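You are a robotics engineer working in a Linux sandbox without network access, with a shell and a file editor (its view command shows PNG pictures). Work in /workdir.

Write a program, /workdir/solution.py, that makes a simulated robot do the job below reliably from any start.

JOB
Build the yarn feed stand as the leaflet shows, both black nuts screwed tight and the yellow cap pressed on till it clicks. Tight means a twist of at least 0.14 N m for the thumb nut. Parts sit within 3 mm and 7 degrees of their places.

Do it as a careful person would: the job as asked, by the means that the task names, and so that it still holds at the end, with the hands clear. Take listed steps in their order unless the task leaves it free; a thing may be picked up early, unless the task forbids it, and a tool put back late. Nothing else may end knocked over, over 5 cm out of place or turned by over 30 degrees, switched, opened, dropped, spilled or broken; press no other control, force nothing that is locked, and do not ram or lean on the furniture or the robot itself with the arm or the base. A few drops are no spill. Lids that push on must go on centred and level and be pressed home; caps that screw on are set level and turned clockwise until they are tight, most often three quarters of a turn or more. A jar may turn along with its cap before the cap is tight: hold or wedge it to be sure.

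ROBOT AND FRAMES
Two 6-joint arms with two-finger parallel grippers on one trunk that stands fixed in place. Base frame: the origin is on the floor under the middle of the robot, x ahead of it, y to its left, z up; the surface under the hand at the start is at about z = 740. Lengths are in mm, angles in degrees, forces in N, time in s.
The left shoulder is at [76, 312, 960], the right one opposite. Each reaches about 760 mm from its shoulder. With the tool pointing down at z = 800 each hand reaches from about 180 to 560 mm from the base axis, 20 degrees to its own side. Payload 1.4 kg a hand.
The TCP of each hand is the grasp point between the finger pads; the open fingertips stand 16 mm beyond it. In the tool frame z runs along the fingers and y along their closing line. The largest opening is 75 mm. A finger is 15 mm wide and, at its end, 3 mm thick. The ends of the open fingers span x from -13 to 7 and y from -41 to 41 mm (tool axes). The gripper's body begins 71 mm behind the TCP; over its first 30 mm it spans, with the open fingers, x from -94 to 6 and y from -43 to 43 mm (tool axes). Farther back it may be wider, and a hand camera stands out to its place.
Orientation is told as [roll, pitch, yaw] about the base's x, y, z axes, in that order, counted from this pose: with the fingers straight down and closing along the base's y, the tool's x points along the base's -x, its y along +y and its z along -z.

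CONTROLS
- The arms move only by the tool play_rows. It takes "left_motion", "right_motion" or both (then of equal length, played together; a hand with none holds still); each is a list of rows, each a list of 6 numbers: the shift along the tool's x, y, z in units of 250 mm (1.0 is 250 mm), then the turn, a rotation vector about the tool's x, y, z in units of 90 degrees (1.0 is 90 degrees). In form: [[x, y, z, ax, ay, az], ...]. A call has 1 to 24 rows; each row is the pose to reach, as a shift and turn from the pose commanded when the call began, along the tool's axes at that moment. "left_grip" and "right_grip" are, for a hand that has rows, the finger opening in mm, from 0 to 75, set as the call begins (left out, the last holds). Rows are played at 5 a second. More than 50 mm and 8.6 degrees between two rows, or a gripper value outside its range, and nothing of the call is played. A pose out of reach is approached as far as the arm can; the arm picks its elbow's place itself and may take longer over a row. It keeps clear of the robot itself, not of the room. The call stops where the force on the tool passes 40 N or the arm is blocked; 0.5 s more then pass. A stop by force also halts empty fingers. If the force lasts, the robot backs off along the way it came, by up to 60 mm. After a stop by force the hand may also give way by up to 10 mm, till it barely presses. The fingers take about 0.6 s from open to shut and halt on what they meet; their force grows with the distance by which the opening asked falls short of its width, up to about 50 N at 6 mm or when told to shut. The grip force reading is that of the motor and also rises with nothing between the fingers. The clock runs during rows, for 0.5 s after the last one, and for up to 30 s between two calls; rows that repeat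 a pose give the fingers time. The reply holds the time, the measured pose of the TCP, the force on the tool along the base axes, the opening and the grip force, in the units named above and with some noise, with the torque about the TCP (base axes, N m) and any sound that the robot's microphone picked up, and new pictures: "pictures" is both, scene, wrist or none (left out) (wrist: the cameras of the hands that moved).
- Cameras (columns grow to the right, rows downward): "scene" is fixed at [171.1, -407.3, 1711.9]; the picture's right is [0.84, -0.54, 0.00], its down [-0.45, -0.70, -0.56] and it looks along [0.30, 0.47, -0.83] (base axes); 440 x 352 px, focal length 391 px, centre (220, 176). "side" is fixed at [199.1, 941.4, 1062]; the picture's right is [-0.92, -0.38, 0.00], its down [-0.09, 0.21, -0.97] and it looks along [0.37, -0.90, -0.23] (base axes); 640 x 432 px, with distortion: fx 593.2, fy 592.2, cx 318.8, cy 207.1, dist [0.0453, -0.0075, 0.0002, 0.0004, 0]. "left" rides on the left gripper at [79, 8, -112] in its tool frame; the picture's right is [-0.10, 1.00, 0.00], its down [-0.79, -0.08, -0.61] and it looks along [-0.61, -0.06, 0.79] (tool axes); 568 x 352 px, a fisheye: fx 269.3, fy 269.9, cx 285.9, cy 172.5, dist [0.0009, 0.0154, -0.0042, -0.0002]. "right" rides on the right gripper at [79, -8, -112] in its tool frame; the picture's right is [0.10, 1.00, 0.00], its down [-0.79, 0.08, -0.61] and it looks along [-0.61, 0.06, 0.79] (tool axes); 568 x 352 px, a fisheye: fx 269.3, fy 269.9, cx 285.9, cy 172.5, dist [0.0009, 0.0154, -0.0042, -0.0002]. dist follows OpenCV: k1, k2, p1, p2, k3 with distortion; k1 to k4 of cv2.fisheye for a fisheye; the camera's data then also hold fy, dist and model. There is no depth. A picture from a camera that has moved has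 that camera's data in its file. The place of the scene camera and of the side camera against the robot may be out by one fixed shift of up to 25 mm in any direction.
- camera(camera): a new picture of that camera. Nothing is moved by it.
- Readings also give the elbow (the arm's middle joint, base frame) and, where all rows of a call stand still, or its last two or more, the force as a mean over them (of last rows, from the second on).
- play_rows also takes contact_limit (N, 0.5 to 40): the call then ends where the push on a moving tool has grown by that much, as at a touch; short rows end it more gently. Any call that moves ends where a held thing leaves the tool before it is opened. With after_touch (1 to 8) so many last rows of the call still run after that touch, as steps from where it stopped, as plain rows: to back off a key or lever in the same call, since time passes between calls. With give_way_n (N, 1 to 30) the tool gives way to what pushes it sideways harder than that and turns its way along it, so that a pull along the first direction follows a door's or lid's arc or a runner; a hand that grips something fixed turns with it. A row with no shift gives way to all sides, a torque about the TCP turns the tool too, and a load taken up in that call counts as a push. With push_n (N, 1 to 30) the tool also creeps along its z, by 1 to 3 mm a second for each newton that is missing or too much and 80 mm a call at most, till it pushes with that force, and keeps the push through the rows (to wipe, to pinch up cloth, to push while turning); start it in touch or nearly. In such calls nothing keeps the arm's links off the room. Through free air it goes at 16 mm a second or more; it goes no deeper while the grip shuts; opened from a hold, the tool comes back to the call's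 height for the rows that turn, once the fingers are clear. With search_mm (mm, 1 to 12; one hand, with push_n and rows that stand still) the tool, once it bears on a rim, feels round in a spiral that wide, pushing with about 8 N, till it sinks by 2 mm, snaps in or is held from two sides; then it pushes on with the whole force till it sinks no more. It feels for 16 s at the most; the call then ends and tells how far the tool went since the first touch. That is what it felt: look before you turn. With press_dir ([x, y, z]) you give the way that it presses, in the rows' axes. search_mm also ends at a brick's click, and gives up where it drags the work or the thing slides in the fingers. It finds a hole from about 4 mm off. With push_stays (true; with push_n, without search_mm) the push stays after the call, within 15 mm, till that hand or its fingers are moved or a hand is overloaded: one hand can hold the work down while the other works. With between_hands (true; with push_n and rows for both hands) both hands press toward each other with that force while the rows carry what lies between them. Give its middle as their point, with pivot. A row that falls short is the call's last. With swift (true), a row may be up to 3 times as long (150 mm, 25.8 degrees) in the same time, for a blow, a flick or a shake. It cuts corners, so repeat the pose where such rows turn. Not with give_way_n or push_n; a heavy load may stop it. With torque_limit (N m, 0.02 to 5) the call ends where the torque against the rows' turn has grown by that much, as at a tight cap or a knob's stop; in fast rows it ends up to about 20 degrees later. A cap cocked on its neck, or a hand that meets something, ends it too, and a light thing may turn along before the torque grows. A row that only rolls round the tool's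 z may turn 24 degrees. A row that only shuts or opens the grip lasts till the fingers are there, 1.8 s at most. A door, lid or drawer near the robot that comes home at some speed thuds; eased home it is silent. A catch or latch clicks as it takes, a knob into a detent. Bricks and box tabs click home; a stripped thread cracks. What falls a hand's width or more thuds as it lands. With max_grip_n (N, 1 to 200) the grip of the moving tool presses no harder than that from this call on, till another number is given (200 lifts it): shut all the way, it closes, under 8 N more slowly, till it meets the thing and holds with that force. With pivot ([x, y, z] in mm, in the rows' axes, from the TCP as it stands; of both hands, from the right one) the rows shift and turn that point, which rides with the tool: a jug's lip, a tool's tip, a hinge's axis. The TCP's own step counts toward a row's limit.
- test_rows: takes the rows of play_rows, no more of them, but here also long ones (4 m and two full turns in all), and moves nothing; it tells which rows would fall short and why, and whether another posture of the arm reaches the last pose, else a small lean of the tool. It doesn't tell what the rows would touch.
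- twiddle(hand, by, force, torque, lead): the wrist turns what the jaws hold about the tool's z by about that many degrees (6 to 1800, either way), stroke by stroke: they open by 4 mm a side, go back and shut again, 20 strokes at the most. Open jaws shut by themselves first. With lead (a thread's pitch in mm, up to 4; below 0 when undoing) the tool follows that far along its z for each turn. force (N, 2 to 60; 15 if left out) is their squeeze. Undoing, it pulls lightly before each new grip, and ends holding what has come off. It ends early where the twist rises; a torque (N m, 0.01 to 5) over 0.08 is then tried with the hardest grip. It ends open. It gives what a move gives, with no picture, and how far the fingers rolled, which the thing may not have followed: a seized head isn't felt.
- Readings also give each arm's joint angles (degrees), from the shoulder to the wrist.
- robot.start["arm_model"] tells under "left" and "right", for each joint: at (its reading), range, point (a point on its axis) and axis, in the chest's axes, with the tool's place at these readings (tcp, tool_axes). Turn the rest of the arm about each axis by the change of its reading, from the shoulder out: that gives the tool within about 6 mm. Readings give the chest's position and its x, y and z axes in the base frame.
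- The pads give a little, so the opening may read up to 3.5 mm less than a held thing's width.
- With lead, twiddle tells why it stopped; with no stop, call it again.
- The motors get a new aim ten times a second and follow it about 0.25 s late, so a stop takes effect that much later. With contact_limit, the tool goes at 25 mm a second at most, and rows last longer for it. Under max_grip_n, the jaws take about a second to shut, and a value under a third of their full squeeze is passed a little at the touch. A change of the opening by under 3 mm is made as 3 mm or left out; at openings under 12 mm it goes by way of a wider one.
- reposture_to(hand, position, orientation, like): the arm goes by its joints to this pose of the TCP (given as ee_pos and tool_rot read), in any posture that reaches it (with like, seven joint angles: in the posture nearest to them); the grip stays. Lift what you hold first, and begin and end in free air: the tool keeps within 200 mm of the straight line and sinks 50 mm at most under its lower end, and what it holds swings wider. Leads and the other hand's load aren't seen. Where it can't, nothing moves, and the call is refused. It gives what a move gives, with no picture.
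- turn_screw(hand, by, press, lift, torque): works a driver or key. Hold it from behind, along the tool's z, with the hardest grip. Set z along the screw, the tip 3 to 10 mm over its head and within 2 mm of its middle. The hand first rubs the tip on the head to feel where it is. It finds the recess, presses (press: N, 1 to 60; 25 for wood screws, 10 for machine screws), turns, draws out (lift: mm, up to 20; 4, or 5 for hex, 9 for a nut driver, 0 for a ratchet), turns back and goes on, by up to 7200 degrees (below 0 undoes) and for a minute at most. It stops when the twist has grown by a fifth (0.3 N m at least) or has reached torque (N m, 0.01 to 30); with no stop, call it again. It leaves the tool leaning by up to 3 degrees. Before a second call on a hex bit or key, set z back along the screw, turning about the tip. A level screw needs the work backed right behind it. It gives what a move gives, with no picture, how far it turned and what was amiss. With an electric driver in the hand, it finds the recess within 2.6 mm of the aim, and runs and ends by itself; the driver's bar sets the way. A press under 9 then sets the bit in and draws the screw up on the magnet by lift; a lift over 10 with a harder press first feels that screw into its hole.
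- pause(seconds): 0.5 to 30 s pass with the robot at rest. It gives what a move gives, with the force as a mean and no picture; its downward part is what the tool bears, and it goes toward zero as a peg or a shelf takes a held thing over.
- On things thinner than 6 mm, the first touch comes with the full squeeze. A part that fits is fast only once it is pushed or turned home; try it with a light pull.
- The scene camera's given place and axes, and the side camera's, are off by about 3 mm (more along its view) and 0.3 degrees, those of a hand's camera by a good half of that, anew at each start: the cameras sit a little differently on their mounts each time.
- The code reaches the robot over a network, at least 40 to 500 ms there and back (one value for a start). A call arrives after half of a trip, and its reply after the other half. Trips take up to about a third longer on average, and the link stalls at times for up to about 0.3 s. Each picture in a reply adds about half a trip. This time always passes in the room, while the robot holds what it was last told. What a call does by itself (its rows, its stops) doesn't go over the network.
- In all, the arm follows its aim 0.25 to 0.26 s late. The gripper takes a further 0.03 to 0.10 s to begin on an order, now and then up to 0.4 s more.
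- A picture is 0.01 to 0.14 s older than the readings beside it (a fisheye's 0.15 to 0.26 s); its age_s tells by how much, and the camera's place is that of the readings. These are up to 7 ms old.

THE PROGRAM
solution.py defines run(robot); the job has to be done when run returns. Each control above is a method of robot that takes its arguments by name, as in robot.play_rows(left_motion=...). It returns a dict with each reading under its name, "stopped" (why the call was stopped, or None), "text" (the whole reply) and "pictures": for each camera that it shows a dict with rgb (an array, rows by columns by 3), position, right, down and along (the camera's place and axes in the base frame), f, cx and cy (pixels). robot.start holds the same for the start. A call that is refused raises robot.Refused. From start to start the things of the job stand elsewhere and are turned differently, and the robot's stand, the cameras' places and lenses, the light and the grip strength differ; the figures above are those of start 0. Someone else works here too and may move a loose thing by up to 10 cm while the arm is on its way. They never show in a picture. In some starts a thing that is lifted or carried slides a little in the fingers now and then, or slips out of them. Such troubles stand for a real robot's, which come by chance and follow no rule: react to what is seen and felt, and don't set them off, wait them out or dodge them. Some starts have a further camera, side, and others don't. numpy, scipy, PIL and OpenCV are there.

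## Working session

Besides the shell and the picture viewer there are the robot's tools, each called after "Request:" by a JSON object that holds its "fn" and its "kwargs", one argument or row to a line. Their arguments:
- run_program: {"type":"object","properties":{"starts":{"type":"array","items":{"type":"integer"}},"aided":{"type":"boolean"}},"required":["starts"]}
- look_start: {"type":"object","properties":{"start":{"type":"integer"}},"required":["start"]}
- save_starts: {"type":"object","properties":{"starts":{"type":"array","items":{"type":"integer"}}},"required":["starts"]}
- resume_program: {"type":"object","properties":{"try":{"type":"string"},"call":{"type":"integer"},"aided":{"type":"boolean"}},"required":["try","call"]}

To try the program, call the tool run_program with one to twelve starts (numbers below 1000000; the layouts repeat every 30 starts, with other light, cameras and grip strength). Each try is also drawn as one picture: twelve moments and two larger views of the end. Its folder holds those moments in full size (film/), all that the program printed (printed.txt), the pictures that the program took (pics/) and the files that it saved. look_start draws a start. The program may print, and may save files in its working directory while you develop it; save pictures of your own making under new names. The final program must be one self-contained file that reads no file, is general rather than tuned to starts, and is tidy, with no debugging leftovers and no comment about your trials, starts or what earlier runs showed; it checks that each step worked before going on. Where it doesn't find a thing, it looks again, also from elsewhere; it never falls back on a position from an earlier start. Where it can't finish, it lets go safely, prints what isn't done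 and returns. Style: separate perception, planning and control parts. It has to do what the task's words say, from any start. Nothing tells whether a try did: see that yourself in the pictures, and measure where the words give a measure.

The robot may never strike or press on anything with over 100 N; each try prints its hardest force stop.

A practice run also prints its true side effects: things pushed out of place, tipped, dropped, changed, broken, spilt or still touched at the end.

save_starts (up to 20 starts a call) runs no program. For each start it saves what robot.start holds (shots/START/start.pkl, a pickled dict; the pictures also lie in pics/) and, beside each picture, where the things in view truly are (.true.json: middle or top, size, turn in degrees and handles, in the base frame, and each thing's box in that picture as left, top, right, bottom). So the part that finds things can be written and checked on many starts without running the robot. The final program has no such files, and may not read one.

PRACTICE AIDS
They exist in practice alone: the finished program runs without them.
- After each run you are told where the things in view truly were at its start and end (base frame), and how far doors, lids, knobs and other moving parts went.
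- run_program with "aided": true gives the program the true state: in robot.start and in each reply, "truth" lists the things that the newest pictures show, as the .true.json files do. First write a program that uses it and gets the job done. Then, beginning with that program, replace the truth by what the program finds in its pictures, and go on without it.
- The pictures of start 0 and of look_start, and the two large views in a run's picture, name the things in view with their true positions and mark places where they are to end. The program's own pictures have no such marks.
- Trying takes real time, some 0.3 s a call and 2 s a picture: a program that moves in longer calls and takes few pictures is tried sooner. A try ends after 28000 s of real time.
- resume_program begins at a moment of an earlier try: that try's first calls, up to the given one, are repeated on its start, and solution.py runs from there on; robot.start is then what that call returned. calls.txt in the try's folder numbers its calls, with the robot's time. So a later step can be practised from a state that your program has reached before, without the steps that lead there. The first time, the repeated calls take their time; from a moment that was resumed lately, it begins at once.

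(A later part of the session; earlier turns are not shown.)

```bash
cd /workdir && wc -l src/*.py dev/*.py && cat src/a_geometry.py src/b_models.py
```

```text
   243 src/a_geometry.py
   121 src/b_models.py
   614 src/c_perception.py
   289 src/d_planning.py
   199 src/e_control.py
   473 src/f_job.py
    11 dev/build.py
     6 dev/crop.py
    24 dev/devtools.py
     9 dev/ed.py
    49 dev/exp1.py
    29 dev/exp10.py
    36 dev/exp11.py
    17 dev/exp12.py
    47 dev/exp2.py
    46 dev/exp3.py
    32 dev/exp4.py
    20 dev/exp5.py
    16 dev/exp6.py
    56 dev/exp7.py
     9 dev/exp8.py
    12 dev/exp9.py
    57 dev/harness.py
    26 dev/jl.py
    43 dev/kin.py
  1939 dev/lib.py
    15 dev/mont.py
    57 dev/ov.py
    16 dev/pv.py
    21 dev/replay.py
    57 dev/vis0.py
  4589 total
"""Builds the yarn feed stand with two arms and their hand cameras.

Geometry    rigid motions, convex solids, the arm's joint chain
Models      the shapes and colours of the parts and of the gripper
Perception  fits the shapes to pictures; one filter holds the parts' places and the arms' errors
Planning    grasps, viewpoints and routes that are within reach and keep clear of things
Control     moves of the soft joints, with their friction allowed for
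Job         the leaflet's steps, each checked before the next

Lengths are in mm, angles in radians, forces in N.
"""
from itertools import product

import cv2
import numpy as np
from scipy.optimize import lsq_linear
from scipy.spatial import ConvexHull
from scipy.spatial.distance import cdist
from scipy.spatial.transform import Rotation

DEG = np.pi / 180
UP = np.array([0.0, 0.0, 1.0])
TABLE_Z = 740.0
LEAFLET_X = 660.0  # the leaflet stands beyond this line
TOOL_DOWN = np.diag([-1.0, 1.0, -1.0])
RANDOM = np.random.default_rng(0)


# ======================================================================================
# Geometry
# ======================================================================================

def skew(v):
    return np.cross(np.eye(3), np.asarray(v, float)[..., None, :])


def rotation(vector):
    """Rotation matrices of rotation vectors."""
    angle = np.linalg.norm(vector, axis=-1)[..., None, None] + 1e-12
    k = skew(vector) / angle
    return np.eye(3) + np.sin(angle) * k + (1 - np.cos(angle)) * k @ k


def pose(turn, place):
    place = np.asarray(place, float)
    result = np.zeros(np.broadcast_shapes(turn.shape[:-2], place.shape[:-1]) + (4, 4))
    result[..., :3, :3], result[..., :3, 3], result[..., 3, 3] = turn, place, 1
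    return result


def shift(x=0.0, y=0.0, z=0.0):
    return pose(np.eye(3), [x, y, z])


def upright(place, yaw=0.0):
    return pose(rotation(np.multiply.outer(yaw, UP)), place)


def invert(frame):
    back = np.swapaxes(frame[..., :3, :3], -1, -2)
    return pose(back, -(back @ frame[..., :3, 3:])[..., 0])


def apply(frame, points):
    """Points (n, 3) or one point, given in the frame, in the frame's parent."""
    points = np.asarray(points, float)
    place = frame[..., :3, 3] if points.ndim == 1 else frame[..., None, :3, 3]
    return points @ np.swapaxes(frame[..., :3, :3], -1, -2) + place


def twist(six):
    """The motion made of a shift (first three) and a rotation vector (last three)."""
    six = np.asarray(six, float)
    return pose(rotation(six[..., 3:]), six[..., :3])


def untwist(frame):
    place = frame[..., :3, 3]
    turn = Rotation.from_matrix(frame[..., :3, :3].reshape(-1, 3, 3)).as_rotvec()
    return np.concatenate([place, turn.reshape(place.shape)], axis=-1)


def adjoint(frame):
    """Takes small twists in the frame's axes to twists in its parent's."""
    result = np.zeros((6, 6))
    result[:3, :3] = result[3:, 3:] = frame[:3, :3]
    result[:3, 3:] = skew(frame[:3, 3]) @ frame[:3, :3]
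    return result


def spread(shifts, turns):
    """Covariance of a twist with these standard deviations."""
    return np.diag(np.r_[np.broadcast_to(shifts, 3), np.broadcast_to(turns, 3)] ** 2.0)


def yaw_of(frame):
    return np.arctan2(frame[1, 0], frame[0, 0])


def lean_of(frame):
    return np.arccos(np.clip(frame[2, 2], -1, 1))


def wrap(angle, period=2 * np.pi):
    return (angle + period / 2) % period - period / 2


def line(start, end, step=2.5):
    """Samples of an edge: rows of a point and the stretch of edge that it stands for."""
    start, end = np.asarray(start, float), np.asarray(end, float)
    count = int(np.clip(np.linalg.norm(end - start) / step, 2, 50))
    stride = (end - start) / count
    return np.c_[start + np.outer(np.arange(count) + 0.5, stride), np.tile(stride, (count, 1))]


def circle(x, y, z, radius):
    count = int(np.clip(radius * 3, 12, 48))
    angle = (np.arange(count) + 0.5) * 2 * np.pi / count
    cos, sin, stride = np.cos(angle), np.sin(angle), 2 * np.pi * radius / count
    return np.c_[x + radius * cos, y + radius * sin, z + 0 * cos, -sin * stride, cos * stride, 0 * cos]


def rectangle(x, y, z, half_x, half_y):
    corners = [(x + i * half_x, y + j * half_y, z) for i, j in ((-1, -1), (1, -1), (1, 1), (-1, 1))]
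    return np.vstack([line(corners[i - 1], corners[i]) for i in range(4)])


class Solid:
    """A convex solid, kept as the planes round the given corners."""

    def __init__(self, corners, colour=None):
        self.corners, self.colour = np.array(corners, float), colour
        self.planes = np.unique(ConvexHull(self.corners).equations.round(5), axis=0)
        self.centre = (self.corners.min(0) + self.corners.max(0)) / 2
        self.radius = np.linalg.norm(self.corners - self.centre, axis=1).max()

    def distance(self, points):
        """Lower bound of the points' distances to the solid; below zero inside it."""
        to_ball = np.linalg.norm(points - self.centre, axis=-1) - self.radius
        return np.maximum((points @ self.planes[:, :3].T + self.planes[:, 3]).max(-1), to_ball)

    def hit(self, eye, rays):
        """How far each unit ray from the eye runs until it enters the solid."""
        depth = np.full(len(rays), np.inf)
        to_centre = self.centre - eye
        near = to_centre @ to_centre - (rays @ to_centre) ** 2 < self.radius ** 2
        if near.any():
            rate = rays[near] @ self.planes[:, :3].T
            rate[np.abs(rate) < 1e-9] = 1e-9
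            reach = -(self.planes[:, :3] @ eye + self.planes[:, 3] + 0.05) / rate
            enter = np.where(rate < 0, reach, -np.inf).max(1)
            leave = np.where(rate > 0, reach, np.inf).min(1)
            depth[near] = np.where((leave > enter) & (enter > 0), enter, np.inf)
        return depth


class Box(Solid):
    def __init__(self, half_x, half_y, bottom, top, colour=None, at=(0, 0)):
        feet = list(product((at[0] - half_x, at[0] + half_x), (at[1] - half_y, at[1] + half_y)))
        super().__init__([(*foot, z) for foot in feet for z in (bottom, top)], colour)
        self.outline = np.vstack([rectangle(*at, z, half_x, half_y) for z in (bottom, top)]
                                 + [line((*foot, bottom), (*foot, top)) for foot in feet])

    def edges(self, eye):
        return self.outline


class Drum(Solid):
    """An upright cylinder, or a cut cone where a top radius is given."""

    def __init__(self, radius, bottom, top, colour=None, at=(0, 0), top_radius=None):
        self.at, self.ends = at, ((radius, bottom), (top_radius or radius, top))
        super().__init__([self.rim(end, k * np.pi / 8) for end in self.ends for k in range(16)], colour)
        self.rims = np.vstack([circle(*at, z, r) for r, z in self.ends])

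    def rim(self, end, angle):
        return self.at[0] + end[0] * np.cos(angle), self.at[1] + end[0] * np.sin(angle), end[1]

    def edges(self, eye):
        (r0, z0), (r1, z1) = self.ends
        dx, dy = eye[:2] - self.at
        radius = r0 + (r1 - r0) * (eye[2] - z0) / (z1 - z0)
        facing, half = np.arctan2(dy, dx), np.arccos(np.clip(radius / np.hypot(dx, dy), -1, 1))
        flanks = [line(*(self.rim(end, facing + s * half) for end in self.ends)) for s in (-1, 1)]
        return np.vstack([self.rims] + flanks)


class Chain:
    """An arm's six joints as the robot describes them."""

    JOINTS = [0, 1, 3, 4, 5, 6]

    def __init__(self, start, side):
        model = start["arm_model"][side]
        chest = pose(np.array(start["chest axes"]).T, start["chest position"])
        self.rest = np.radians(model["at"])[self.JOINTS]
        self.limits = np.radians(model["range"])[self.JOINTS].T
        self.points = apply(chest, np.array(model["point"])[self.JOINTS])
        axes = np.array(model["axis"])[self.JOINTS] @ chest[:3, :3].T
        self.axes = axes / np.linalg.norm(axes, axis=1, keepdims=True)
        self.tool = twist(untwist(chest @ pose(np.array(model["tool_axes"]).T, model["tcp"])))

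    def links(self, joints, errors=None):
        """How each link has moved from its rest place, with small errors in the joints' seats."""
        turns = rotation(self.axes * (joints - self.rest)[..., None])
        steps = pose(turns, self.points - (turns @ self.points[..., None])[..., 0])
        if errors is not None:
            steps = pose(np.eye(3), self.points) @ twist(errors) @ pose(np.eye(3), -self.points) @ steps
        for i in range(1, 6):
            steps[..., i, :, :] = steps[..., i - 1, :, :] @ steps[..., i, :, :]
        return steps

    def forward(self, joints):
        return self.links(joints)[..., 5, :, :] @ self.tool

    def skeleton(self, links):
        """The joints' points and axes."""
        turns = links[..., :3, :3]
        return (turns @ self.points[..., None])[..., 0] + links[..., :3, 3], (turns @ self.axes[..., None])[..., 0]

    def jacobian(self, joints, point=(0, 0, 0)):
        """Speed of a point of the tool, and the tool's turning, for each joint (base axes)."""
        links = self.links(joints)
        points, axes = self.skeleton(links)
        lever = apply(links[..., 5, :, :] @ self.tool, point)[..., None, :] - points
        return np.swapaxes(np.concatenate([np.cross(axes, lever), axes], -1), -1, -2)

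    def solve(self, targets, guess, forward=None):
        """Joint angles for tool poses, and by how much each pose is missed."""
        joints = np.array(np.broadcast_to(guess, targets.shape[:-2] + (6,)))
        weight = np.repeat([1.0, 200.0], 3)
        for _ in range(25):
            tool = (forward or self.forward)(joints)
            turn = targets[..., :3, :3] @ np.swapaxes(tool[..., :3, :3], -1, -2)
            miss = untwist(pose(turn, targets[..., :3, 3] - tool[..., :3, 3])) * weight
            if np.abs(miss).max() < 0.02:
                break
            slope = self.jacobian(joints) * weight[:, None]
            back = np.swapaxes(slope, -1, -2)
            step = np.linalg.solve(back @ slope + 20 * np.eye(6), back @ miss[..., None])[..., 0]
            step /= np.maximum(1, np.abs(step).max(-1, keepdims=True) / 0.35)
            joints = np.clip(joints + step, *self.limits)
        return joints, np.linalg.norm(miss, axis=-1)


# ======================================================================================
# Models: each shape stands on z = 0 of its own frame
# ======================================================================================

# Ranges of hue (degrees), saturation, and brightness against the table's.
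COLOURS = {
    "table": ((120, 175), (0.1, 0.5), (0.35, 9)),
    "plate": ((-180, 360), (-1, 0.15), (0.5, 9)),
    "silver": ((-180, 360), (-1, 0.17), (0.6, 9)),
    "black": ((-180, 360), (-1, 0.5), (-1, 0.6)),
    "wood": ((26, 45), (0.23, 0.6), (0.25, 9)),
    "brass": ((30, 53), (0.47, 2), (0.2, 9)),
    "yellow": ((44, 62), (0.58, 2), (0.25, 9)),
    "orange": ((12, 29), (0.55, 2), (0.25, 9)),
    "red": ((-12, 10), (0.58, 2), (0.12, 9)),
    "pink": ((-25, 10), (0.2, 0.55), (0.3, 9)),
    "blue": ((213, 240), (0.5, 2), (0.12, 9)),
    "slate": ((182, 213), (0.19, 0.55), (0.25, 9)),
}


class Shape:
    """Solids and drawn edges of a kind of thing; `period` is the yaw after which it looks the same."""

    def __init__(self, solids, marks=(), period=0.0):
        self.solids, self.marks, self.period = solids, list(marks), period
        self.colour = solids[0].colour
        corners = np.vstack([solid.corners for solid in solids])
        self.low, self.high = corners.min(0), corners.max(0)
        self.centre, self.size = (self.low + self.high) / 2, np.linalg.norm(self.high - self.low) / 2
        self.height, self.radius = self.high[2], self.high[1]
        margin = np.clip(self.size / 2, 8, 20)
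        cloud = RANDOM.uniform(solids[0].corners.min(0) - margin, solids[0].corners.max(0) + margin, (6000, 3))
        gap = solids[0].distance(cloud)
        self.inside = cloud[gap < -1][:120]
        self.around = cloud[(gap > 2) & (np.abs(cloud[:, 2] - solids[0].centre[2]) < self.height / 2)][:120]

    def edges(self, eye):
        return np.vstack([solid.edges(eye) for solid in self.solids] + self.marks)


def ring_shape(radius, height, bore, colour):
    return Shape([Drum(radius, 0, height, colour)], [circle(0, 0, height, bore)])


def cone_shape(colour):
    return Shape([Drum(26.8, 0, 80.2, colour, top_radius=18.8), Drum(11, 80.2, 89.2, "wood")],
                 [circle(0, 0, 89.2, 4.7)])


# Places on the base; its x runs to the right along the long side, its y to the rear.
POSTS = {"left": (-45.0, -39.7), "right": (45.0, -39.7)}
SPINDLES = {"left": (-90.1, 35.3), "right": (90.1, 35.3)}
SOCKET = (0.0, 35.3)
PLATE_TOP, COLLAR_TOP, SHAFT_TOP, POST_TOP, SPINDLE_TOP, SOCKET_TOP = 12.7, 25.3, 61.6, 70.5, 78.5, 43.3
MAST_SHOULDER, TENON_TOP, PIN_TOP, MAST_IN_BLOCK = 159.1, 172.2, 182.7, 6.0
THREAD_PITCH = 1.0


def base_shape():
    solids = [Box(130, 74.4, 0, PLATE_TOP, "plate"), Box(16, 16, PLATE_TOP, SOCKET_TOP, "plate", SOCKET)]
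    for at in POSTS.values():
        solids += [Drum(10.6, PLATE_TOP, COLLAR_TOP, at=at), Drum(3.9, COLLAR_TOP, SHAFT_TOP, at=at),
                   Drum(2.8, SHAFT_TOP, POST_TOP - 1, at=at)]
    solids += [Drum(3.9, PLATE_TOP, SPINDLE_TOP - 1, at=at) for at in SPINDLES.values()]
    marks = [rectangle(*SOCKET, SOCKET_TOP, 9.05, 9.05), rectangle(100.3, -53.4, PLATE_TOP, 24.8, 4.9)]
    return Shape(solids, marks, 2 * np.pi)


SHAPES = {
    "base": base_shape(),
    "strip": Shape([Box(110, 25.7, 0, 7.6, "wood")], period=np.pi),
    "block": Shape([Box(35, 35, 0, 30.7, "wood")], period=np.pi / 2),
    "tension disc": ring_shape(17.05, 8.8, 4.1, "silver"),
    "wax ring": ring_shape(15.0, 11.7, 4.1, "pink"),
    "brass weight": ring_shape(12.9, 9.7, 4.1, "brass"),
    "thumb nut": ring_shape(12.7, 11.5, 2.9, "black"),
    "cone seat": ring_shape(26.8, 9.9, 4.0, "orange"),
    "red cone": cone_shape("red"),
    "blue cone": cone_shape("blue"),
    "mast": Shape([Box(9, 9, 0, MAST_SHOULDER), Box(4.8, 4.8, MAST_SHOULDER, TENON_TOP),
                   Drum(2.7, TENON_TOP, PIN_TOP)], period=np.pi / 2),
    "guide bar": Shape([Box(105, 11.9, 0, 12.3, "slate")],
                       [rectangle(0, 0, 12.3, 5.35, 5.35)]
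                       + [circle(x, 0, 12.3, r) for x in (-89.8, 89.8) for r in (6.5, 2.4)], np.pi),
    "cap": Shape([Drum(10.9, 0, 12.3, "yellow"), Drum(10.9, 12.3, 16.6, "yellow", top_radius=7)]),
}
FIXTURES = ("base", "strip", "block")
KIT = {"base": 1, "strip": 2, "block": 1, "red cone": 1, "blue cone": 1, "cone seat": 2, "guide bar": 1,
       "cap": 1, "wax ring": 2, "tension disc": 2, "thumb nut": 2, "brass weight": 2}

# The gripper in tool axes. A finger's sections are (z, far x, near x, thickness).
FINGER_SECTIONS = np.array([(16, -3, 7, 3), (9, -7, 9.5, 3.5), (-19, -28, 10, 7), (-54, -52, 10, 23),
                            (-71, -64, 9, 25)], float)
FINGERS = [Solid([(x, side * y, z) for z, far, near, thick in sections
                  for x in (far - 1, near + 1) for y in (-0.8, thick + 1)])
           for side in (-1, 1) for sections in (FINGER_SECTIONS[:3], FINGER_SECTIONS[2:])]
FINGERTIP = (7.0, 0.0, 16.0)
PALM = Box(52, 46, -200, -63, at=(-43, 0))
LIMB = Box(38, 38, -30, 270)

TRUNK = Box(150, 480, TABLE_Z, 1030)  # in the base frame


def gripper_balls():
    """Balls (x, y, z, radius, jaw) that fill the gripper; jaw is -1 or 1 on a finger, else 0."""
    balls = []
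    for z in (14, 9, 3, -4, -12, -22, -34, -47, -60):
        far, near, thick = (np.interp(-z, -FINGER_SECTIONS[:, 0], FINGER_SECTIONS[:, k]) for k in (1, 2, 3))
        radius = max(2, thick / 2)
        for x, jaw in product(np.linspace(far + radius, near - radius, 3 if z > 0 else 5), (-1, 1)):
            balls.append((x, jaw * radius, z, radius, jaw))
    balls += [(x, y, -85, 20, 0) for x in (-75, -43, -11) for y in (-32, 0, 32)]
    balls += [(-44.6, 0, z, 44, 0) for z in (-125, -165)]
    balls += [(81, 0, -115, 24, 0), (50, 0, -125, 18, 0), (20, 0, -130, 18, 0)]
    return np.array(balls)


GRIPPER_BALLS = gripper_balls()
```

```bash
cd /workdir && cat src/c_perception.py
```

```text
# ======================================================================================
# Perception
# ======================================================================================

def read_tool(reply, side):
    turn = Rotation.from_euler("xyz", reply[side + "_tool_rot"], degrees=True).as_matrix()
    return pose(turn @ TOOL_DOWN, reply[side + "_ee_pos"])


class View:
    """One fisheye picture of a hand camera, with the maps that shapes are matched against."""

    TABLE_COLOUR = np.array([0.72, 1.0, 0.84], np.float32)

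    def __init__(self, picture, hand):
        self.hand = hand
        self.focal = np.array([picture["f"], picture["fy"]])
        self.centre = np.array([picture["cx"], picture["cy"]])
        self.distortion = np.r_[np.asarray(picture["dist"])[::-1], 1.0]
        raw = picture["rgb"].astype(np.float32) + 1
        smooth = cv2.GaussianBlur(raw, (0, 0), 0.8)
        red, blue = smooth[..., 0] / smooth[..., 1], smooth[..., 2] / smooth[..., 1]
        table = (red > 0.55) & (red < 0.85) & (blue > 0.68) & (blue < 0.98) & (blue > red) & (smooth[..., 1] > 45)
        if table.mean() > 0.05:
            hand.table_colour = np.median(smooth[table], axis=0)
        gain = self.TABLE_COLOUR / hand.table_colour
        self.rgb, self.hsv = raw * gain, cv2.cvtColor(smooth * gain, cv2.COLOR_RGB2HSV)
        self.last = np.array(raw.shape[1::-1]) - 1
        self.maps = {}

    def project(self, points):
        off_axis = np.hypot(points[..., 0], points[..., 1]) + 1e-9
        angle = np.minimum(np.arctan2(off_axis, points[..., 2]), 1.5)
        bent = angle * np.polyval(self.distortion, angle ** 2)
        return points[..., :2] * (bent / off_axis)[..., None] * self.focal + self.centre

    def rays(self, pixels):
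        flat = (pixels - self.centre) / self.focal
        angle = bent = np.linalg.norm(flat, axis=-1, keepdims=True) + 1e-9
        for _ in range(5):
            angle = bent / np.polyval(self.distortion, angle ** 2)
        return np.concatenate([flat / bent * np.sin(angle), np.cos(angle)], -1)

    def shows(self, pixels):
        in_frame = ((pixels > 3) & (pixels < self.last - 3)).all(-1)
        return in_frame & (np.linalg.norm((pixels - self.centre) / self.focal, axis=-1) < 1.06)

    def index(self, pixels):
        whole = np.clip(pixels + 0.5, 0, self.last).astype(int)
        return whole[..., 1], whole[..., 0]

    def colour(self, name):
        """How well each pixel has the named colour, 0 to 1."""
        if name not in self.maps:
            hue, saturation, value = cv2.split(self.hsv)
            channels = ((hue + 60) % 360 - 60, saturation, value)
            fits = [np.clip(np.minimum(channel - low, high - channel) / soft + 0.5, 0, 1)
                    for channel, (low, high), soft in zip(channels, COLOURS[name], (5, 0.08, 0.2))]
            self.maps[name] = fits[0] * fits[1] * fits[2]
        return self.maps[name]

    def edge_maps(self, blur):
        """Strength of edges across each of eight directions, 0 to 1."""
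        if blur not in self.maps:
            red, green, blue = cv2.split(cv2.GaussianBlur(np.log(self.rgb + 0.12), (0, 0), blur))
            features = np.dstack([red - green, blue - green, 0.45 * green]) * blur
            dx, dy = cv2.Sobel(features, cv2.CV_32F, 1, 0), cv2.Sobel(features, cv2.CV_32F, 0, 1)
            xx, xy, yy = (dx * dx).sum(2), (dx * dy).sum(2), (dy * dy).sum(2)
            angles = np.arange(8, dtype=np.float32)[:, None, None] * np.float32(np.pi / 8)
            power = xx * np.cos(angles) ** 2 + xy * np.sin(2 * angles) + yy * np.sin(angles) ** 2
            self.maps[blur] = np.sqrt(np.clip(power, 0, 1))
        return self.maps[blur]

    def find_edges(self, pixels, normals, reach):
        """Offset along each normal to the likeliest edge near the pixel, and that edge's contrast."""
        steps = np.arange(-np.ceil(2 * reach) - 1, np.ceil(2 * reach) + 1.1, 0.5)
        along, profile = normals[:, ::-1] * [1, -1], 0
        for side in (-1, 0, 1):
            grid = ((pixels + side * along)[:, None] + steps[:, None] * normals[:, None]).astype(np.float32)
            profile = profile + cv2.remap(self.rgb, grid[..., 0], grid[..., 1], cv2.INTER_CUBIC) / 3
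        slope = np.linalg.norm(profile[:, 2:] - profile[:, :-2], axis=2)
        before, here, after, steps = slope[:, :-2], slope[:, 1:-1], slope[:, 2:], steps[2:-2]
        merit = ((here >= before) & (here > after)) * np.sqrt(here) * np.exp(-0.5 * (steps / reach) ** 2)
        best = (np.arange(len(pixels)), merit.argmax(1))
        curve = np.minimum(before[best] - 2 * here[best] + after[best], -1e-9)
        offset = steps[best[1]] + np.clip(0.25 * (before[best] - after[best]) / curve, -0.5, 0.5)
        return offset, np.where(merit[best] > 0, here[best], 0)


class Belief:
    """A Kalman filter over all that is estimated; its users each own a block of the state."""

    def __init__(self):
        self.mean, self.cov = np.zeros(0), np.zeros((0, 0))

    def add(self, cov, mean=0.0):
        block = slice(len(self.mean), len(self.mean) + len(cov))
        self.mean, self.cov = np.pad(self.mean, (0, len(cov))), np.pad(self.cov, (0, len(cov)))
        self.mean[block], self.cov[block, block] = mean, cov
        return block

    def fade(self, block, keep, cov):
        """Keeps a share of what is known of the block and adds new uncertainty."""
        self.mean[block] *= keep
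        self.cov[block] *= keep
        self.cov[:, block] *= keep
        self.cov[block, block] += cov

    def redefine(self, block, slope):
        """Restarts the block at zero as a linear function of the state so far."""
        rows = slope @ self.cov
        self.cov[block], self.cov[:, block] = rows, rows.T
        self.cov[block, block], self.mean[block] = rows @ slope.T, 0

    def fuse(self, predict, information):
        """`predict` gives a measurement's slope in the state and what it leaves unexplained."""
        prior = self.mean.copy()
        for _ in range(3):
            slope, rest = predict()
            cross = self.cov @ slope.T
            gain = cross @ np.linalg.solve(np.eye(len(rest)) + information @ slope @ cross, information)
            self.mean = prior + gain @ (rest + slope @ (self.mean - prior))
        self.cov -= gain @ cross.T
        self.cov = (self.cov + self.cov.T) / 2


class Hand:
    """Where a hand and its camera truly are, from the readings and the arm's learnt errors."""

    WOBBLE = spread(0.7, 0.16 * DEG)

    def __init__(self, belief, start, side):
        self.belief, self.side, self.chain = belief, side, Chain(start, side)
        seats = np.zeros((36, 36))
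        for i, axis in enumerate(self.chain.axes):
            seat = spread(2.5 if i == 0 else 0.7, 0.08 * DEG)
            seat[3:, 3:] += np.outer(axis, axis) * (1.8 * DEG) ** 2
            seats[6 * i:6 * i + 6, 6 * i:6 * i + 6] = seat
        self.seats = belief.add(seats)
        self.sag = belief.add(np.diag(np.radians([0, 1, 1, 3, 4, 1]) ** 2), np.radians([0, 0, 0, 5, 3, 0]))
        self.play = belief.add(np.diag([0.15, 0.05, 0.05, 0.05, 0.1, 0.1]) ** 2, [0.55, 0.06, 0.04, 0.02, 0.19, 0.1])
        self.wobble = belief.add(self.WOBBLE)
        self.mount = belief.add(spread(1.8, 0.25 * DEG))
        picture = start["pictures"][side]
        camera = pose(np.c_[picture["right"], picture["down"], picture["along"]], picture["position"])
        self.camera_in_tool = twist(untwist(invert(read_tool(start, side)) @ camera))
        self.table_colour = View.TABLE_COLOUR * 110
        self.joints, self.slack, self.opening = self.chain.rest, np.zeros(6), start[side + "_gripper_width"]

    def moved(self, joints, aim, opening):
        """Takes in new readings; what the error model leaves over changes as the arm moves."""
        slack = np.clip(joints - aim, -0.45 * DEG, 0.45 * DEG)
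        way = np.linalg.norm(joints - self.joints) + np.linalg.norm(slack - self.slack)
        keep = np.exp(-way / (25 * DEG)) * (1 - 0.12 * min(1, way / DEG))
        self.belief.fade(self.wobble, keep, (1 - keep ** 2) * self.WOBBLE)
        self.joints, self.slack, self.opening = joints, slack, opening

    def strained(self):
        """A load has come or gone, which bends the arm by an unknown amount."""
        self.belief.fade(self.wobble, 1, 6 * self.WOBBLE)

    def levers(self, joints):
        """The lever (m) of the gripper's weight about each joint."""
        return -self.chain.jacobian(joints, (-40, 0, -110))[..., 2, :] / 1000

    def links(self, joints, slack):
        mean = self.belief.mean
        bent = joints + mean[self.sag] * self.levers(joints) + mean[self.play] * slack
        return self.chain.links(bent, mean[self.seats].reshape(6, 6))

    def tool_at(self, joints, slack=0.0):
        return self.links(joints, slack)[..., 5, :, :] @ self.chain.tool @ twist(self.belief.mean[self.wobble])

    @property
    def pose(self):
        return self.tool_at(self.joints, self.slack)

    @property
    def mounting(self):
        return self.camera_in_tool @ twist(self.belief.mean[self.mount])

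    @property
    def camera(self):
        return self.pose @ self.mounting

    def slope(self):
        """The hand's small motion, as a twist in the base frame, for each number of the state."""
        result = np.zeros((6, len(self.belief.mean)))
        links = self.links(self.joints, self.slack)
        points, axes = self.chain.skeleton(links)
        turns = [np.eye(3)] + list(links[:5, :3, :3])
        result[:, self.seats] = np.hstack([adjoint(pose(turn, point)) for turn, point in zip(turns, points)])
        screws = np.c_[np.cross(points, axes), axes].T
        result[:, self.sag], result[:, self.play] = screws * self.levers(self.joints), screws * self.slack
        result[:, self.wobble] = adjoint(self.pose)
        return result

    def camera_slope(self):
        result = self.slope()
        result[:, self.mount] = adjoint(self.camera)
        return result

    def touches(self, point, height):
        """Takes in that a point of the tool rests on a surface of this height."""
        def predict():
            place = apply(self.pose, point)
            return np.r_[UP, np.cross(place, UP)][None] @ self.slope(), np.array([height - place[2]])

        self.belief.fuse(predict, np.eye(1) / 0.6 ** 2)

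    def solids(self):
        """The gripper and the forearm as (frame, solid)."""
        tool = self.pose
        points, axes = self.chain.skeleton(self.links(self.joints, self.slack))
        along = (points[3] - points[2]) / np.linalg.norm(points[3] - points[2])
        forearm = pose(np.c_[np.cross(axes[2], along), axes[2], along], points[2])
        jaws = [tool @ shift(y=side * self.opening / 2) for side in (-1, -1, 1, 1)]
        return list(zip(jaws, FINGERS)) + [(tool, PALM), (forearm, LIMB)]


class Thing:
    """A part or fixture, placed relative to what carries it: a thing, a hand or (None) the table."""

    def __init__(self, belief, kind):
        self.belief, self.kind, self.shape = belief, kind, SHAPES[kind]
        self.block = belief.add(np.zeros((6, 6)))
        self.parent, self.local = None, np.eye(4)
        self.known, self.place, self.last_seen = False, None, None

    @property
    def seat(self):
        return self.local if self.parent is None else self.parent.pose @ self.local

    @property
    def pose(self):
        return self.seat @ twist(self.belief.mean[self.block])

    def held_by(self):
        return self.parent if isinstance(self.parent, Hand) else None

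    def slope(self):
        result = np.zeros((6, len(self.belief.mean))) if self.parent is None else self.parent.slope()
        result[:, self.block] += adjoint(pose(self.seat[:3, :3], self.pose[:3, 3]))
        return result

    def put(self, parent, local, cov):
        """Starts the estimate anew at a pose in the parent's frame."""
        self.parent, self.local, self.known = parent, local, True
        self.belief.fade(self.block, 0, cov)

    def lose(self):
        self.last_seen = self.pose[:3, 3]
        self.parent, self.known, self.place = None, False, None

    def loose(self):
        return self.known and not (self.place or self.held_by() or self.kind in FIXTURES)

    def pass_to(self, parent):
        """From now on the thing moves with another parent."""
        frame = self.pose
        self.belief.redefine(self.block, adjoint(invert(frame)) @ (self.slope() - parent.slope()))
        self.parent, self.local = parent, invert(parent.pose) @ frame

    def loosen(self, cov):
        self.belief.fade(self.block, 1, cov)

    def play(self):
        """How far the thing may shift unnoticed, as a covariance in its own axes."""
        turns = bool(self.shape.period)
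        if self.held_by():
            carry = adjoint(invert(self.pose) @ self.parent.pose)
            return carry @ spread((4, 0.3, 4), np.radians([1, 7, 1])) @ carry.T
        if self.parent:
            return spread((0.7, 0.7, 6), np.radians([2, 2, 2 * turns]))
        return spread((8, 8, 0.2), (0, 0, 7 * DEG * turns))

    def doubt(self, other):
        """By how much the place of the thing's foot is uncertain, seen from another thing."""
        slope = (adjoint(invert(self.pose)) @ (self.slope() - other.slope()))[:3]
        return np.sqrt(np.linalg.eigvalsh(slope @ self.belief.cov @ slope.T).max())

    def centred_in(self, hand):
        """Takes in that the fingers have shut evenly on the thing."""
        def predict():
            frame = self.pose @ shift(z=(invert(self.pose) @ hand.pose)[2, 3].clip(0, self.shape.height))
            local = invert(hand.pose) @ frame
            slope = adjoint(pose(local[:3, :3], [0, 0, 0])) @ adjoint(invert(frame)) @ (self.slope() - hand.slope())
            return slope[1:2], -local[1:2, 3]

        self.belief.fuse(predict, np.eye(1) / 0.6 ** 2)


class Match:
    """The fit of one shape to one view; `frame` is the shape's pose in the camera's frame."""

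    def __init__(self, view, shape, frame, cov, others):
        self.view, self.shape, self.frame, self.others = view, shape, frame, others
        self.prior, self.cov = frame, cov
        self.edge_share = self.colour_share = self.contrast = self.surprise = 0.0
        self.render()

    def first_hits(self, points):
        """For the rays to points of the shape: their lengths, where they end, and on which solid."""
        points = apply(self.frame, points)
        lengths = np.linalg.norm(points, axis=1)
        rays = points / lengths[:, None]
        own = [(invert(self.frame), solid) for solid in self.shape.solids]
        depths = np.array([solid.hit(back[:3, 3], rays @ back[:3, :3].T) for back, solid in own + self.others])
        depths = np.vstack([np.full(len(rays), 1e6), depths])
        return lengths, depths.min(0), depths.argmin(0) - 1

    def render(self):
        """Picks the samples of edges and of colour that the view should show."""
        shape, view = self.shape, self.view
< truncated lines 317-323 >
...                     + [solid.colour == shape.colour for _, solid in self.others] + [False])[hits]
        own = (hits >= 0) & (hits < len(shape.solids))
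        self.edges = edges[(shown & (depths > lengths - 0.4))[role == 0]]
        self.inside = points[shown & (role == 1) & own & alike]
        self.around = points[shown & (role == 2) & ~own & ~alike & (depths > lengths)]
        self.exposure = (shown & own)[role == 1].mean()
        self.length = self.outline()[2].sum()

    def outline(self):
        """The edge samples' pixels, normals and lengths in the picture."""
        pixels = self.view.project(apply(self.frame, self.edges[:, :3]))
        along = (self.view.project(apply(self.frame, self.edges[:, :3] + 0.01 * self.edges[:, 3:])) - pixels) * 100
        lengths = np.linalg.norm(along, axis=1) + 1e-9
        return pixels, along[:, ::-1] * [1, -1] / lengths[:, None], np.minimum(lengths, 4)

    def flow(self, points):
        """The points' pixels, and how these move with each number of a twist of the shape."""
        nudges = np.vstack([np.zeros(6), np.eye(6) * 1e-4])
        pixels = self.view.project(apply(self.frame @ twist(nudges), points))
        return pixels[0], (pixels[1:] - pixels[0]) * 1e4

    def blur(self, cov):
        """By how many pixels the edges are uncertain."""
        flow = self.flow(self.edges[:, :3])[1]
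        return np.sqrt(np.einsum("ink,ij,jnk->n", flow, cov, flow).mean())

    def visible(self):
        return self.length > 25 and len(self.edges) >= 12

    def search(self):
        """Narrows down the pose by drawing from its uncertainty and keeping the best draws."""
        cov, precision = self.cov, np.linalg.inv(self.cov + spread(0.3, 0.2 * DEG))
        for _ in range(7):
            if not self.visible() or (blur := self.blur(cov)) < 1.0:
                return
            values, vectors = np.linalg.eigh(cov)
            draws = RANDOM.normal(size=(1500 if blur > 4 else 500, 6)) * np.sqrt(np.abs(values)) @ vectors.T * 1.3
            draws[0] = 0
            away = draws + untwist(invert(self.prior) @ self.frame)
            merit = self.merit(draws, 3.0 if blur > 6 else 1.5 if blur > 2 else 1.0)
            best = draws[np.argsort(0.006 * (away @ precision * away).sum(1) - merit)[:12]]
            self.frame = self.frame @ twist(best[:2].mean(0))
            cov = 0.7 * np.cov(best.T) + 0.1 * cov
            self.render()

    def merit(self, draws, blur):
        def pixels(points):
            centre, flow = self.flow(points)
            return self.view.index(centre + np.tensordot(draws, flow, 1))

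        some = slice(None, None, len(self.edges) // 250 + 1)
        _, normals, lengths = (part[some] for part in self.outline())
        direction = np.round(np.arctan2(normals[:, 1], normals[:, 0]) * 8 / np.pi).astype(int) % 8
        merit = self.view.edge_maps(blur)[(direction, *pixels(self.edges[some, :3]))] @ lengths / lengths.sum()
        for points, weight in ((self.inside, 0.4), (self.around, -0.3)):
            if self.shape.colour and len(points) > 8:
                merit += weight * self.view.colour(self.shape.colour)[pixels(points[:70])].mean(1)
        return merit

    def refine(self):
        """Fits the edges to a fraction of a pixel and rates the result."""
        for reach in (2.0, 1.5, 1.0, 1.0):
            if not self.visible():
                return
            pixels, normals, lengths = self.outline()
            offsets, contrast = self.view.find_edges(pixels, normals, reach)
            slope = np.einsum("ink,nk->ni", self.flow(self.edges[:, :3])[1], normals)
            clear = np.clip((contrast - 0.025) / 0.1, 0, 1)
            weights = lengths / 4 * clear / (1 + (offsets / (0.45 * reach)) ** 2) / 0.4 ** 2
            information, pull = slope.T @ (slope * weights[:, None]), slope.T @ (weights * offsets)
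            to_prior = untwist(invert(self.frame) @ self.prior)
            step = np.linalg.solve(np.eye(6) + self.cov @ information, self.cov @ pull + to_prior)
            self.measured = self.frame @ twist(step), np.linalg.solve(
                information + np.diag(np.repeat([1e-3, 1.0], 3)), pull - information @ step)
            self.frame = self.frame @ twist(step)
        self.information = np.linalg.solve(np.eye(6) + information @ self.model_error(), information)
        away = untwist(invert(self.prior) @ self.frame) + self.measured[1]
        self.surprise = away @ np.linalg.solve(np.eye(6) + self.information @ self.cov, self.information @ away)
        self.edge_share = lengths @ ((np.abs(offsets - slope @ step) < 0.8) & (contrast > 0.045)) / lengths.sum()
        self.colour_share, around = (self.coloured(points) for points in (self.inside, self.around))
        self.contrast = self.colour_share - around

    def coloured(self, points):
        if not self.shape.colour or len(points) < 4:
            return 0.5
        return self.view.colour(self.shape.colour)[self.view.index(self.view.project(apply(self.frame, points)))].mean()

    def model_error(self):
        """What slightly wrong sizes and edges make of the pose, however many samples there are."""
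        middle = self.edges[:, :3].mean(0)
        sight = middle - invert(self.frame)[:3, 3]
        slip = 0.07 + 0.1 * np.linalg.norm(sight) / self.view.focal[0]
        share = 1.3 * slip / np.sqrt(((self.edges[:, :3] - middle) ** 2).sum(1).mean())
        cov = spread(slip, share)
        cov[:3, :3] += np.outer(sight, sight) * share ** 2
        carry = adjoint(shift(*middle))
        return carry @ cov @ carry.T

    def confirmed(self):
        return (self.visible() and self.surprise < 40 and self.edge_share > 0.45
                and self.edge_share + self.colour_share / 2 > 0.75)

    def doubtful(self):
        return self.length > 90 and self.exposure > 0.3 and (self.edge_share < 0.72 or self.surprise > 25)

    def absent(self):
        return self.length > 55 and self.exposure > 0.7 and self.edge_share < 0.4 and self.colour_share < 0.15

    def convincing(self):
        needed = 0.78 if self.shape.size < 45 else 0.66
        return (self.length > 55 and self.exposure > 0.55 and self.edge_share > needed and self.contrast > 0.4
                and self.on_table())

    def on_table(self):
        """Whether the bare ground round the foot has the table's colour; this rules out printed likenesses."""
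        foot = self.shape.around * [1.2, 1.2, 0]
        pixels = self.view.project(apply(self.frame, foot))
        bare = self.view.shows(pixels) & (self.first_hits(foot)[2] < 0)
        return bare.mean() < 0.25 or self.view.colour("table")[self.view.index(pixels[bare])].mean() > 0.35


class World:
    """All things and both hands, kept up to date from the hand cameras' pictures."""

    def __init__(self, start):
        self.belief = Belief()
        self.hands = {side: Hand(self.belief, start, side) for side in ("left", "right")}
        self.things = [Thing(self.belief, kind) for kind, count in KIT.items() for _ in range(count)]
        self.things.append(Thing(self.belief, "mast"))

    def all(self, kind):
        return [thing for thing in self.things if thing.kind == kind]

    def one(self, kind):
        return self.all(kind)[0]

    def standing(self):
        return [thing for thing in self.things if thing.known and not thing.held_by()]

    def held(self, hand):
        return next((thing for thing in self.things if thing.held_by() is hand), None)

    def solids(self, without=()):
        """The known things' solids as (frame, solid)."""
        frames = [(thing.pose, thing) for thing in self.things if thing.known and thing not in without]
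        return [(frame, solid) for frame, thing in frames for solid in thing.shape.solids]

    def relation(self, thing, hand):
        """The thing's pose in the hand's camera, and that pose's slope in the state."""
        frame = thing.pose
        return invert(hand.camera) @ frame, adjoint(invert(frame)) @ (thing.slope() - hand.camera_slope())

    def match(self, thing, view, play=0.0):
        frame, slope = self.relation(thing, view.hand)
        solids = self.solids([thing]) + [pair for hand in self.hands.values() for pair in hand.solids()]
        camera = view.hand.camera
        others = [(invert(place) @ camera, solid) for place, solid in solids]
        sight = apply(frame, thing.shape.centre)
        sight_line = sight / np.linalg.norm(sight)
        others = [(back, solid) for back, solid in others
                  if np.linalg.norm(np.cross(solid.centre - back[:3, 3], back[:3, :3] @ sight_line))
                  < solid.radius + 1.3 * thing.shape.size + 30]
        match = Match(view, thing.shape, frame, slope @ self.belief.cov @ slope.T + play, others)
        match.search()
        match.refine()
        return match

    def accept(self, thing, match):
        fitted, rest = match.measured

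        def predict():
            frame, slope = self.relation(thing, match.view.hand)
            return slope, untwist(invert(frame) @ fitted) + rest

        self.belief.fuse(predict, match.information)

    def rematch(self, thing, match):
        """Tries whether the thing fits clearly better if it has shifted."""
        play = thing.play()
        wider = self.match(thing, match.view, play)
        if wider.confirmed() and wider.edge_share > max(0.7, match.edge_share + 0.15 * (match.surprise < 40)):
            thing.loosen(play)
            return wider
        return match

    def track(self, view):
        """Updates the known things. Gives True for those seen, False for those that should have been."""
        result = {}
        for thing in self.things:
            if thing.known and self.in_sight(thing, view):
                match = self.match(thing, view)
                if match.doubtful():
                    match = self.rematch(thing, match)
                if match.confirmed():
                    self.accept(thing, match)
                    result[thing] = True
                elif match.visible() and match.exposure > 0.5:
                    result[thing] = False
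                    if thing.loose() and match.absent():
                        thing.lose()
        return result

    @staticmethod
    def in_sight(thing, view):
        points = apply(invert(view.hand.camera) @ thing.pose, thing.shape.inside)
        return view.shows(view.project(points)).mean() > 0.1 and np.linalg.norm(points, axis=1).min() < 650

    def support(self, places):
        """Height of the surface at these places: the table, a strip or the base plate."""
        heights = np.full(len(places), TABLE_Z)
        for thing in self.all("strip") + self.all("base"):
            if thing.known:
                slab = thing.shape.solids[0]
                over = (np.abs(apply(invert(thing.pose), places)[:, :2]) < slab.corners.max(0)[:2]).all(1)
                heights[over] = TABLE_Z + slab.corners[:, 2].max()
        return heights

    def candidates(self, shape, view, loose):
        """Upright poses at which the view has the shape's colour inside its outline and not round it."""
        colour, camera = view.colour(shape.colour), view.hand.camera
        pixels = np.argwhere(colour > 0.6)[:, ::-1]
        rays = view.rays(pixels) @ camera[:3, :3].T
        rays = rays[(rays[:, 2] < -0.3) & view.shows(pixels)]
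        if len(rays) < 15:
            return []
        rays = rays[RANDOM.integers(len(rays), size=5000)]
        yaws = RANDOM.uniform(0, shape.period, len(rays))
        points = (rotation(np.outer(yaws, UP)) @ RANDOM.choice(shape.inside, len(rays))[..., None])[..., 0]
        heights = TABLE_Z
        for _ in range(2):
            places = camera[:3, 3] + rays * ((heights + points[:, 2] - camera[2, 3]) / rays[:, 2])[:, None] - points
            heights = self.support(places) if loose else heights
        frames = upright(places, yaws)[(places[:, 0] > 150) & (places[:, 0] < 880) & (np.abs(places[:, 1]) < 600)]
        inside, around = (colour[view.index(view.project(apply(invert(camera) @ frames, points[:50])))].mean(1)
                          for points in (shape.inside, shape.around))
        merit, found = inside - around, []
        while len(found) < 6 and len(merit) and merit.max() > 0.2:
            found.append(frames[merit.argmax()])
            near = np.linalg.norm(frames[:, :3, 3] - found[-1][:3, 3], axis=1) < max(12, 0.3 * shape.size)
            merit[near & (frames[:, :3, 0] @ found[-1][:3, 0] > (0.9 if shape.period > np.pi else -2))] = 0
        return found

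    def free(self, thing, frame):
        """Whether the thing would stand clear of all known things there."""
        points = apply(frame, thing.shape.inside)
        return all((solid.distance(apply(invert(place), points)) < 0).mean() < 0.1
                   for place, solid in self.solids([thing]))

    def discover(self, thing, view):
        """Looks all over the view for a thing whose place is not known."""
        shape, rated = thing.shape, []
        loose = thing.kind not in FIXTURES
        sway = 2 + shape.size / 14
        cov = spread((sway, sway, 0.2), (0, 0, 6 * DEG * bool(shape.period)))
        for frame in self.candidates(shape, view, loose):
            thing.put(None, frame, cov)
            match = self.match(thing, view)
            if match.convincing() and self.free(thing, view.hand.camera @ match.frame):
                rated.append((match.edge_share + match.contrast / 2, frame, match))
        thing.known = False
        if rated:
            _, frame, match = max(rated, key=lambda entry: entry[0])
            thing.put(None, frame, 4 * cov)
            self.accept(thing, match)
        return thing.known

    def discover_mast(self, view):
        """The mast has no colour to go by, so it is looked for in its block and in the socket."""
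        mast = self.one("mast")
        for kind, foot in (("block", (0, 0, MAST_IN_BLOCK)), ("base", (*SOCKET, PLATE_TOP + 1))):
            if self.one(kind).known:
                mast.put(self.one(kind), shift(*foot), spread(0.3, DEG))
                if mast.last_seen is None:
                    return
                match = self.match(mast, view)
                if match.confirmed() and match.length > 150 and match.edge_share > 0.75:
                    return self.accept(mast, match)
        mast.known = False

    def survey(self, view):
        """Tracks what is known and looks for the rest: first the base, then what the parts lie on."""
        seen = self.track(view)
        for kind in KIT:
            first = {"base": [], "strip": self.all("base")}.get(kind, self.all("base") + self.all("strip"))
            for thing in self.all(kind):
                if not thing.known and all(other.known for other in first):
                    if not self.discover(thing, view):
                        break
                    seen[thing] = True
        if not self.one("mast").known:
            self.discover_mast(view)
        return seen
```

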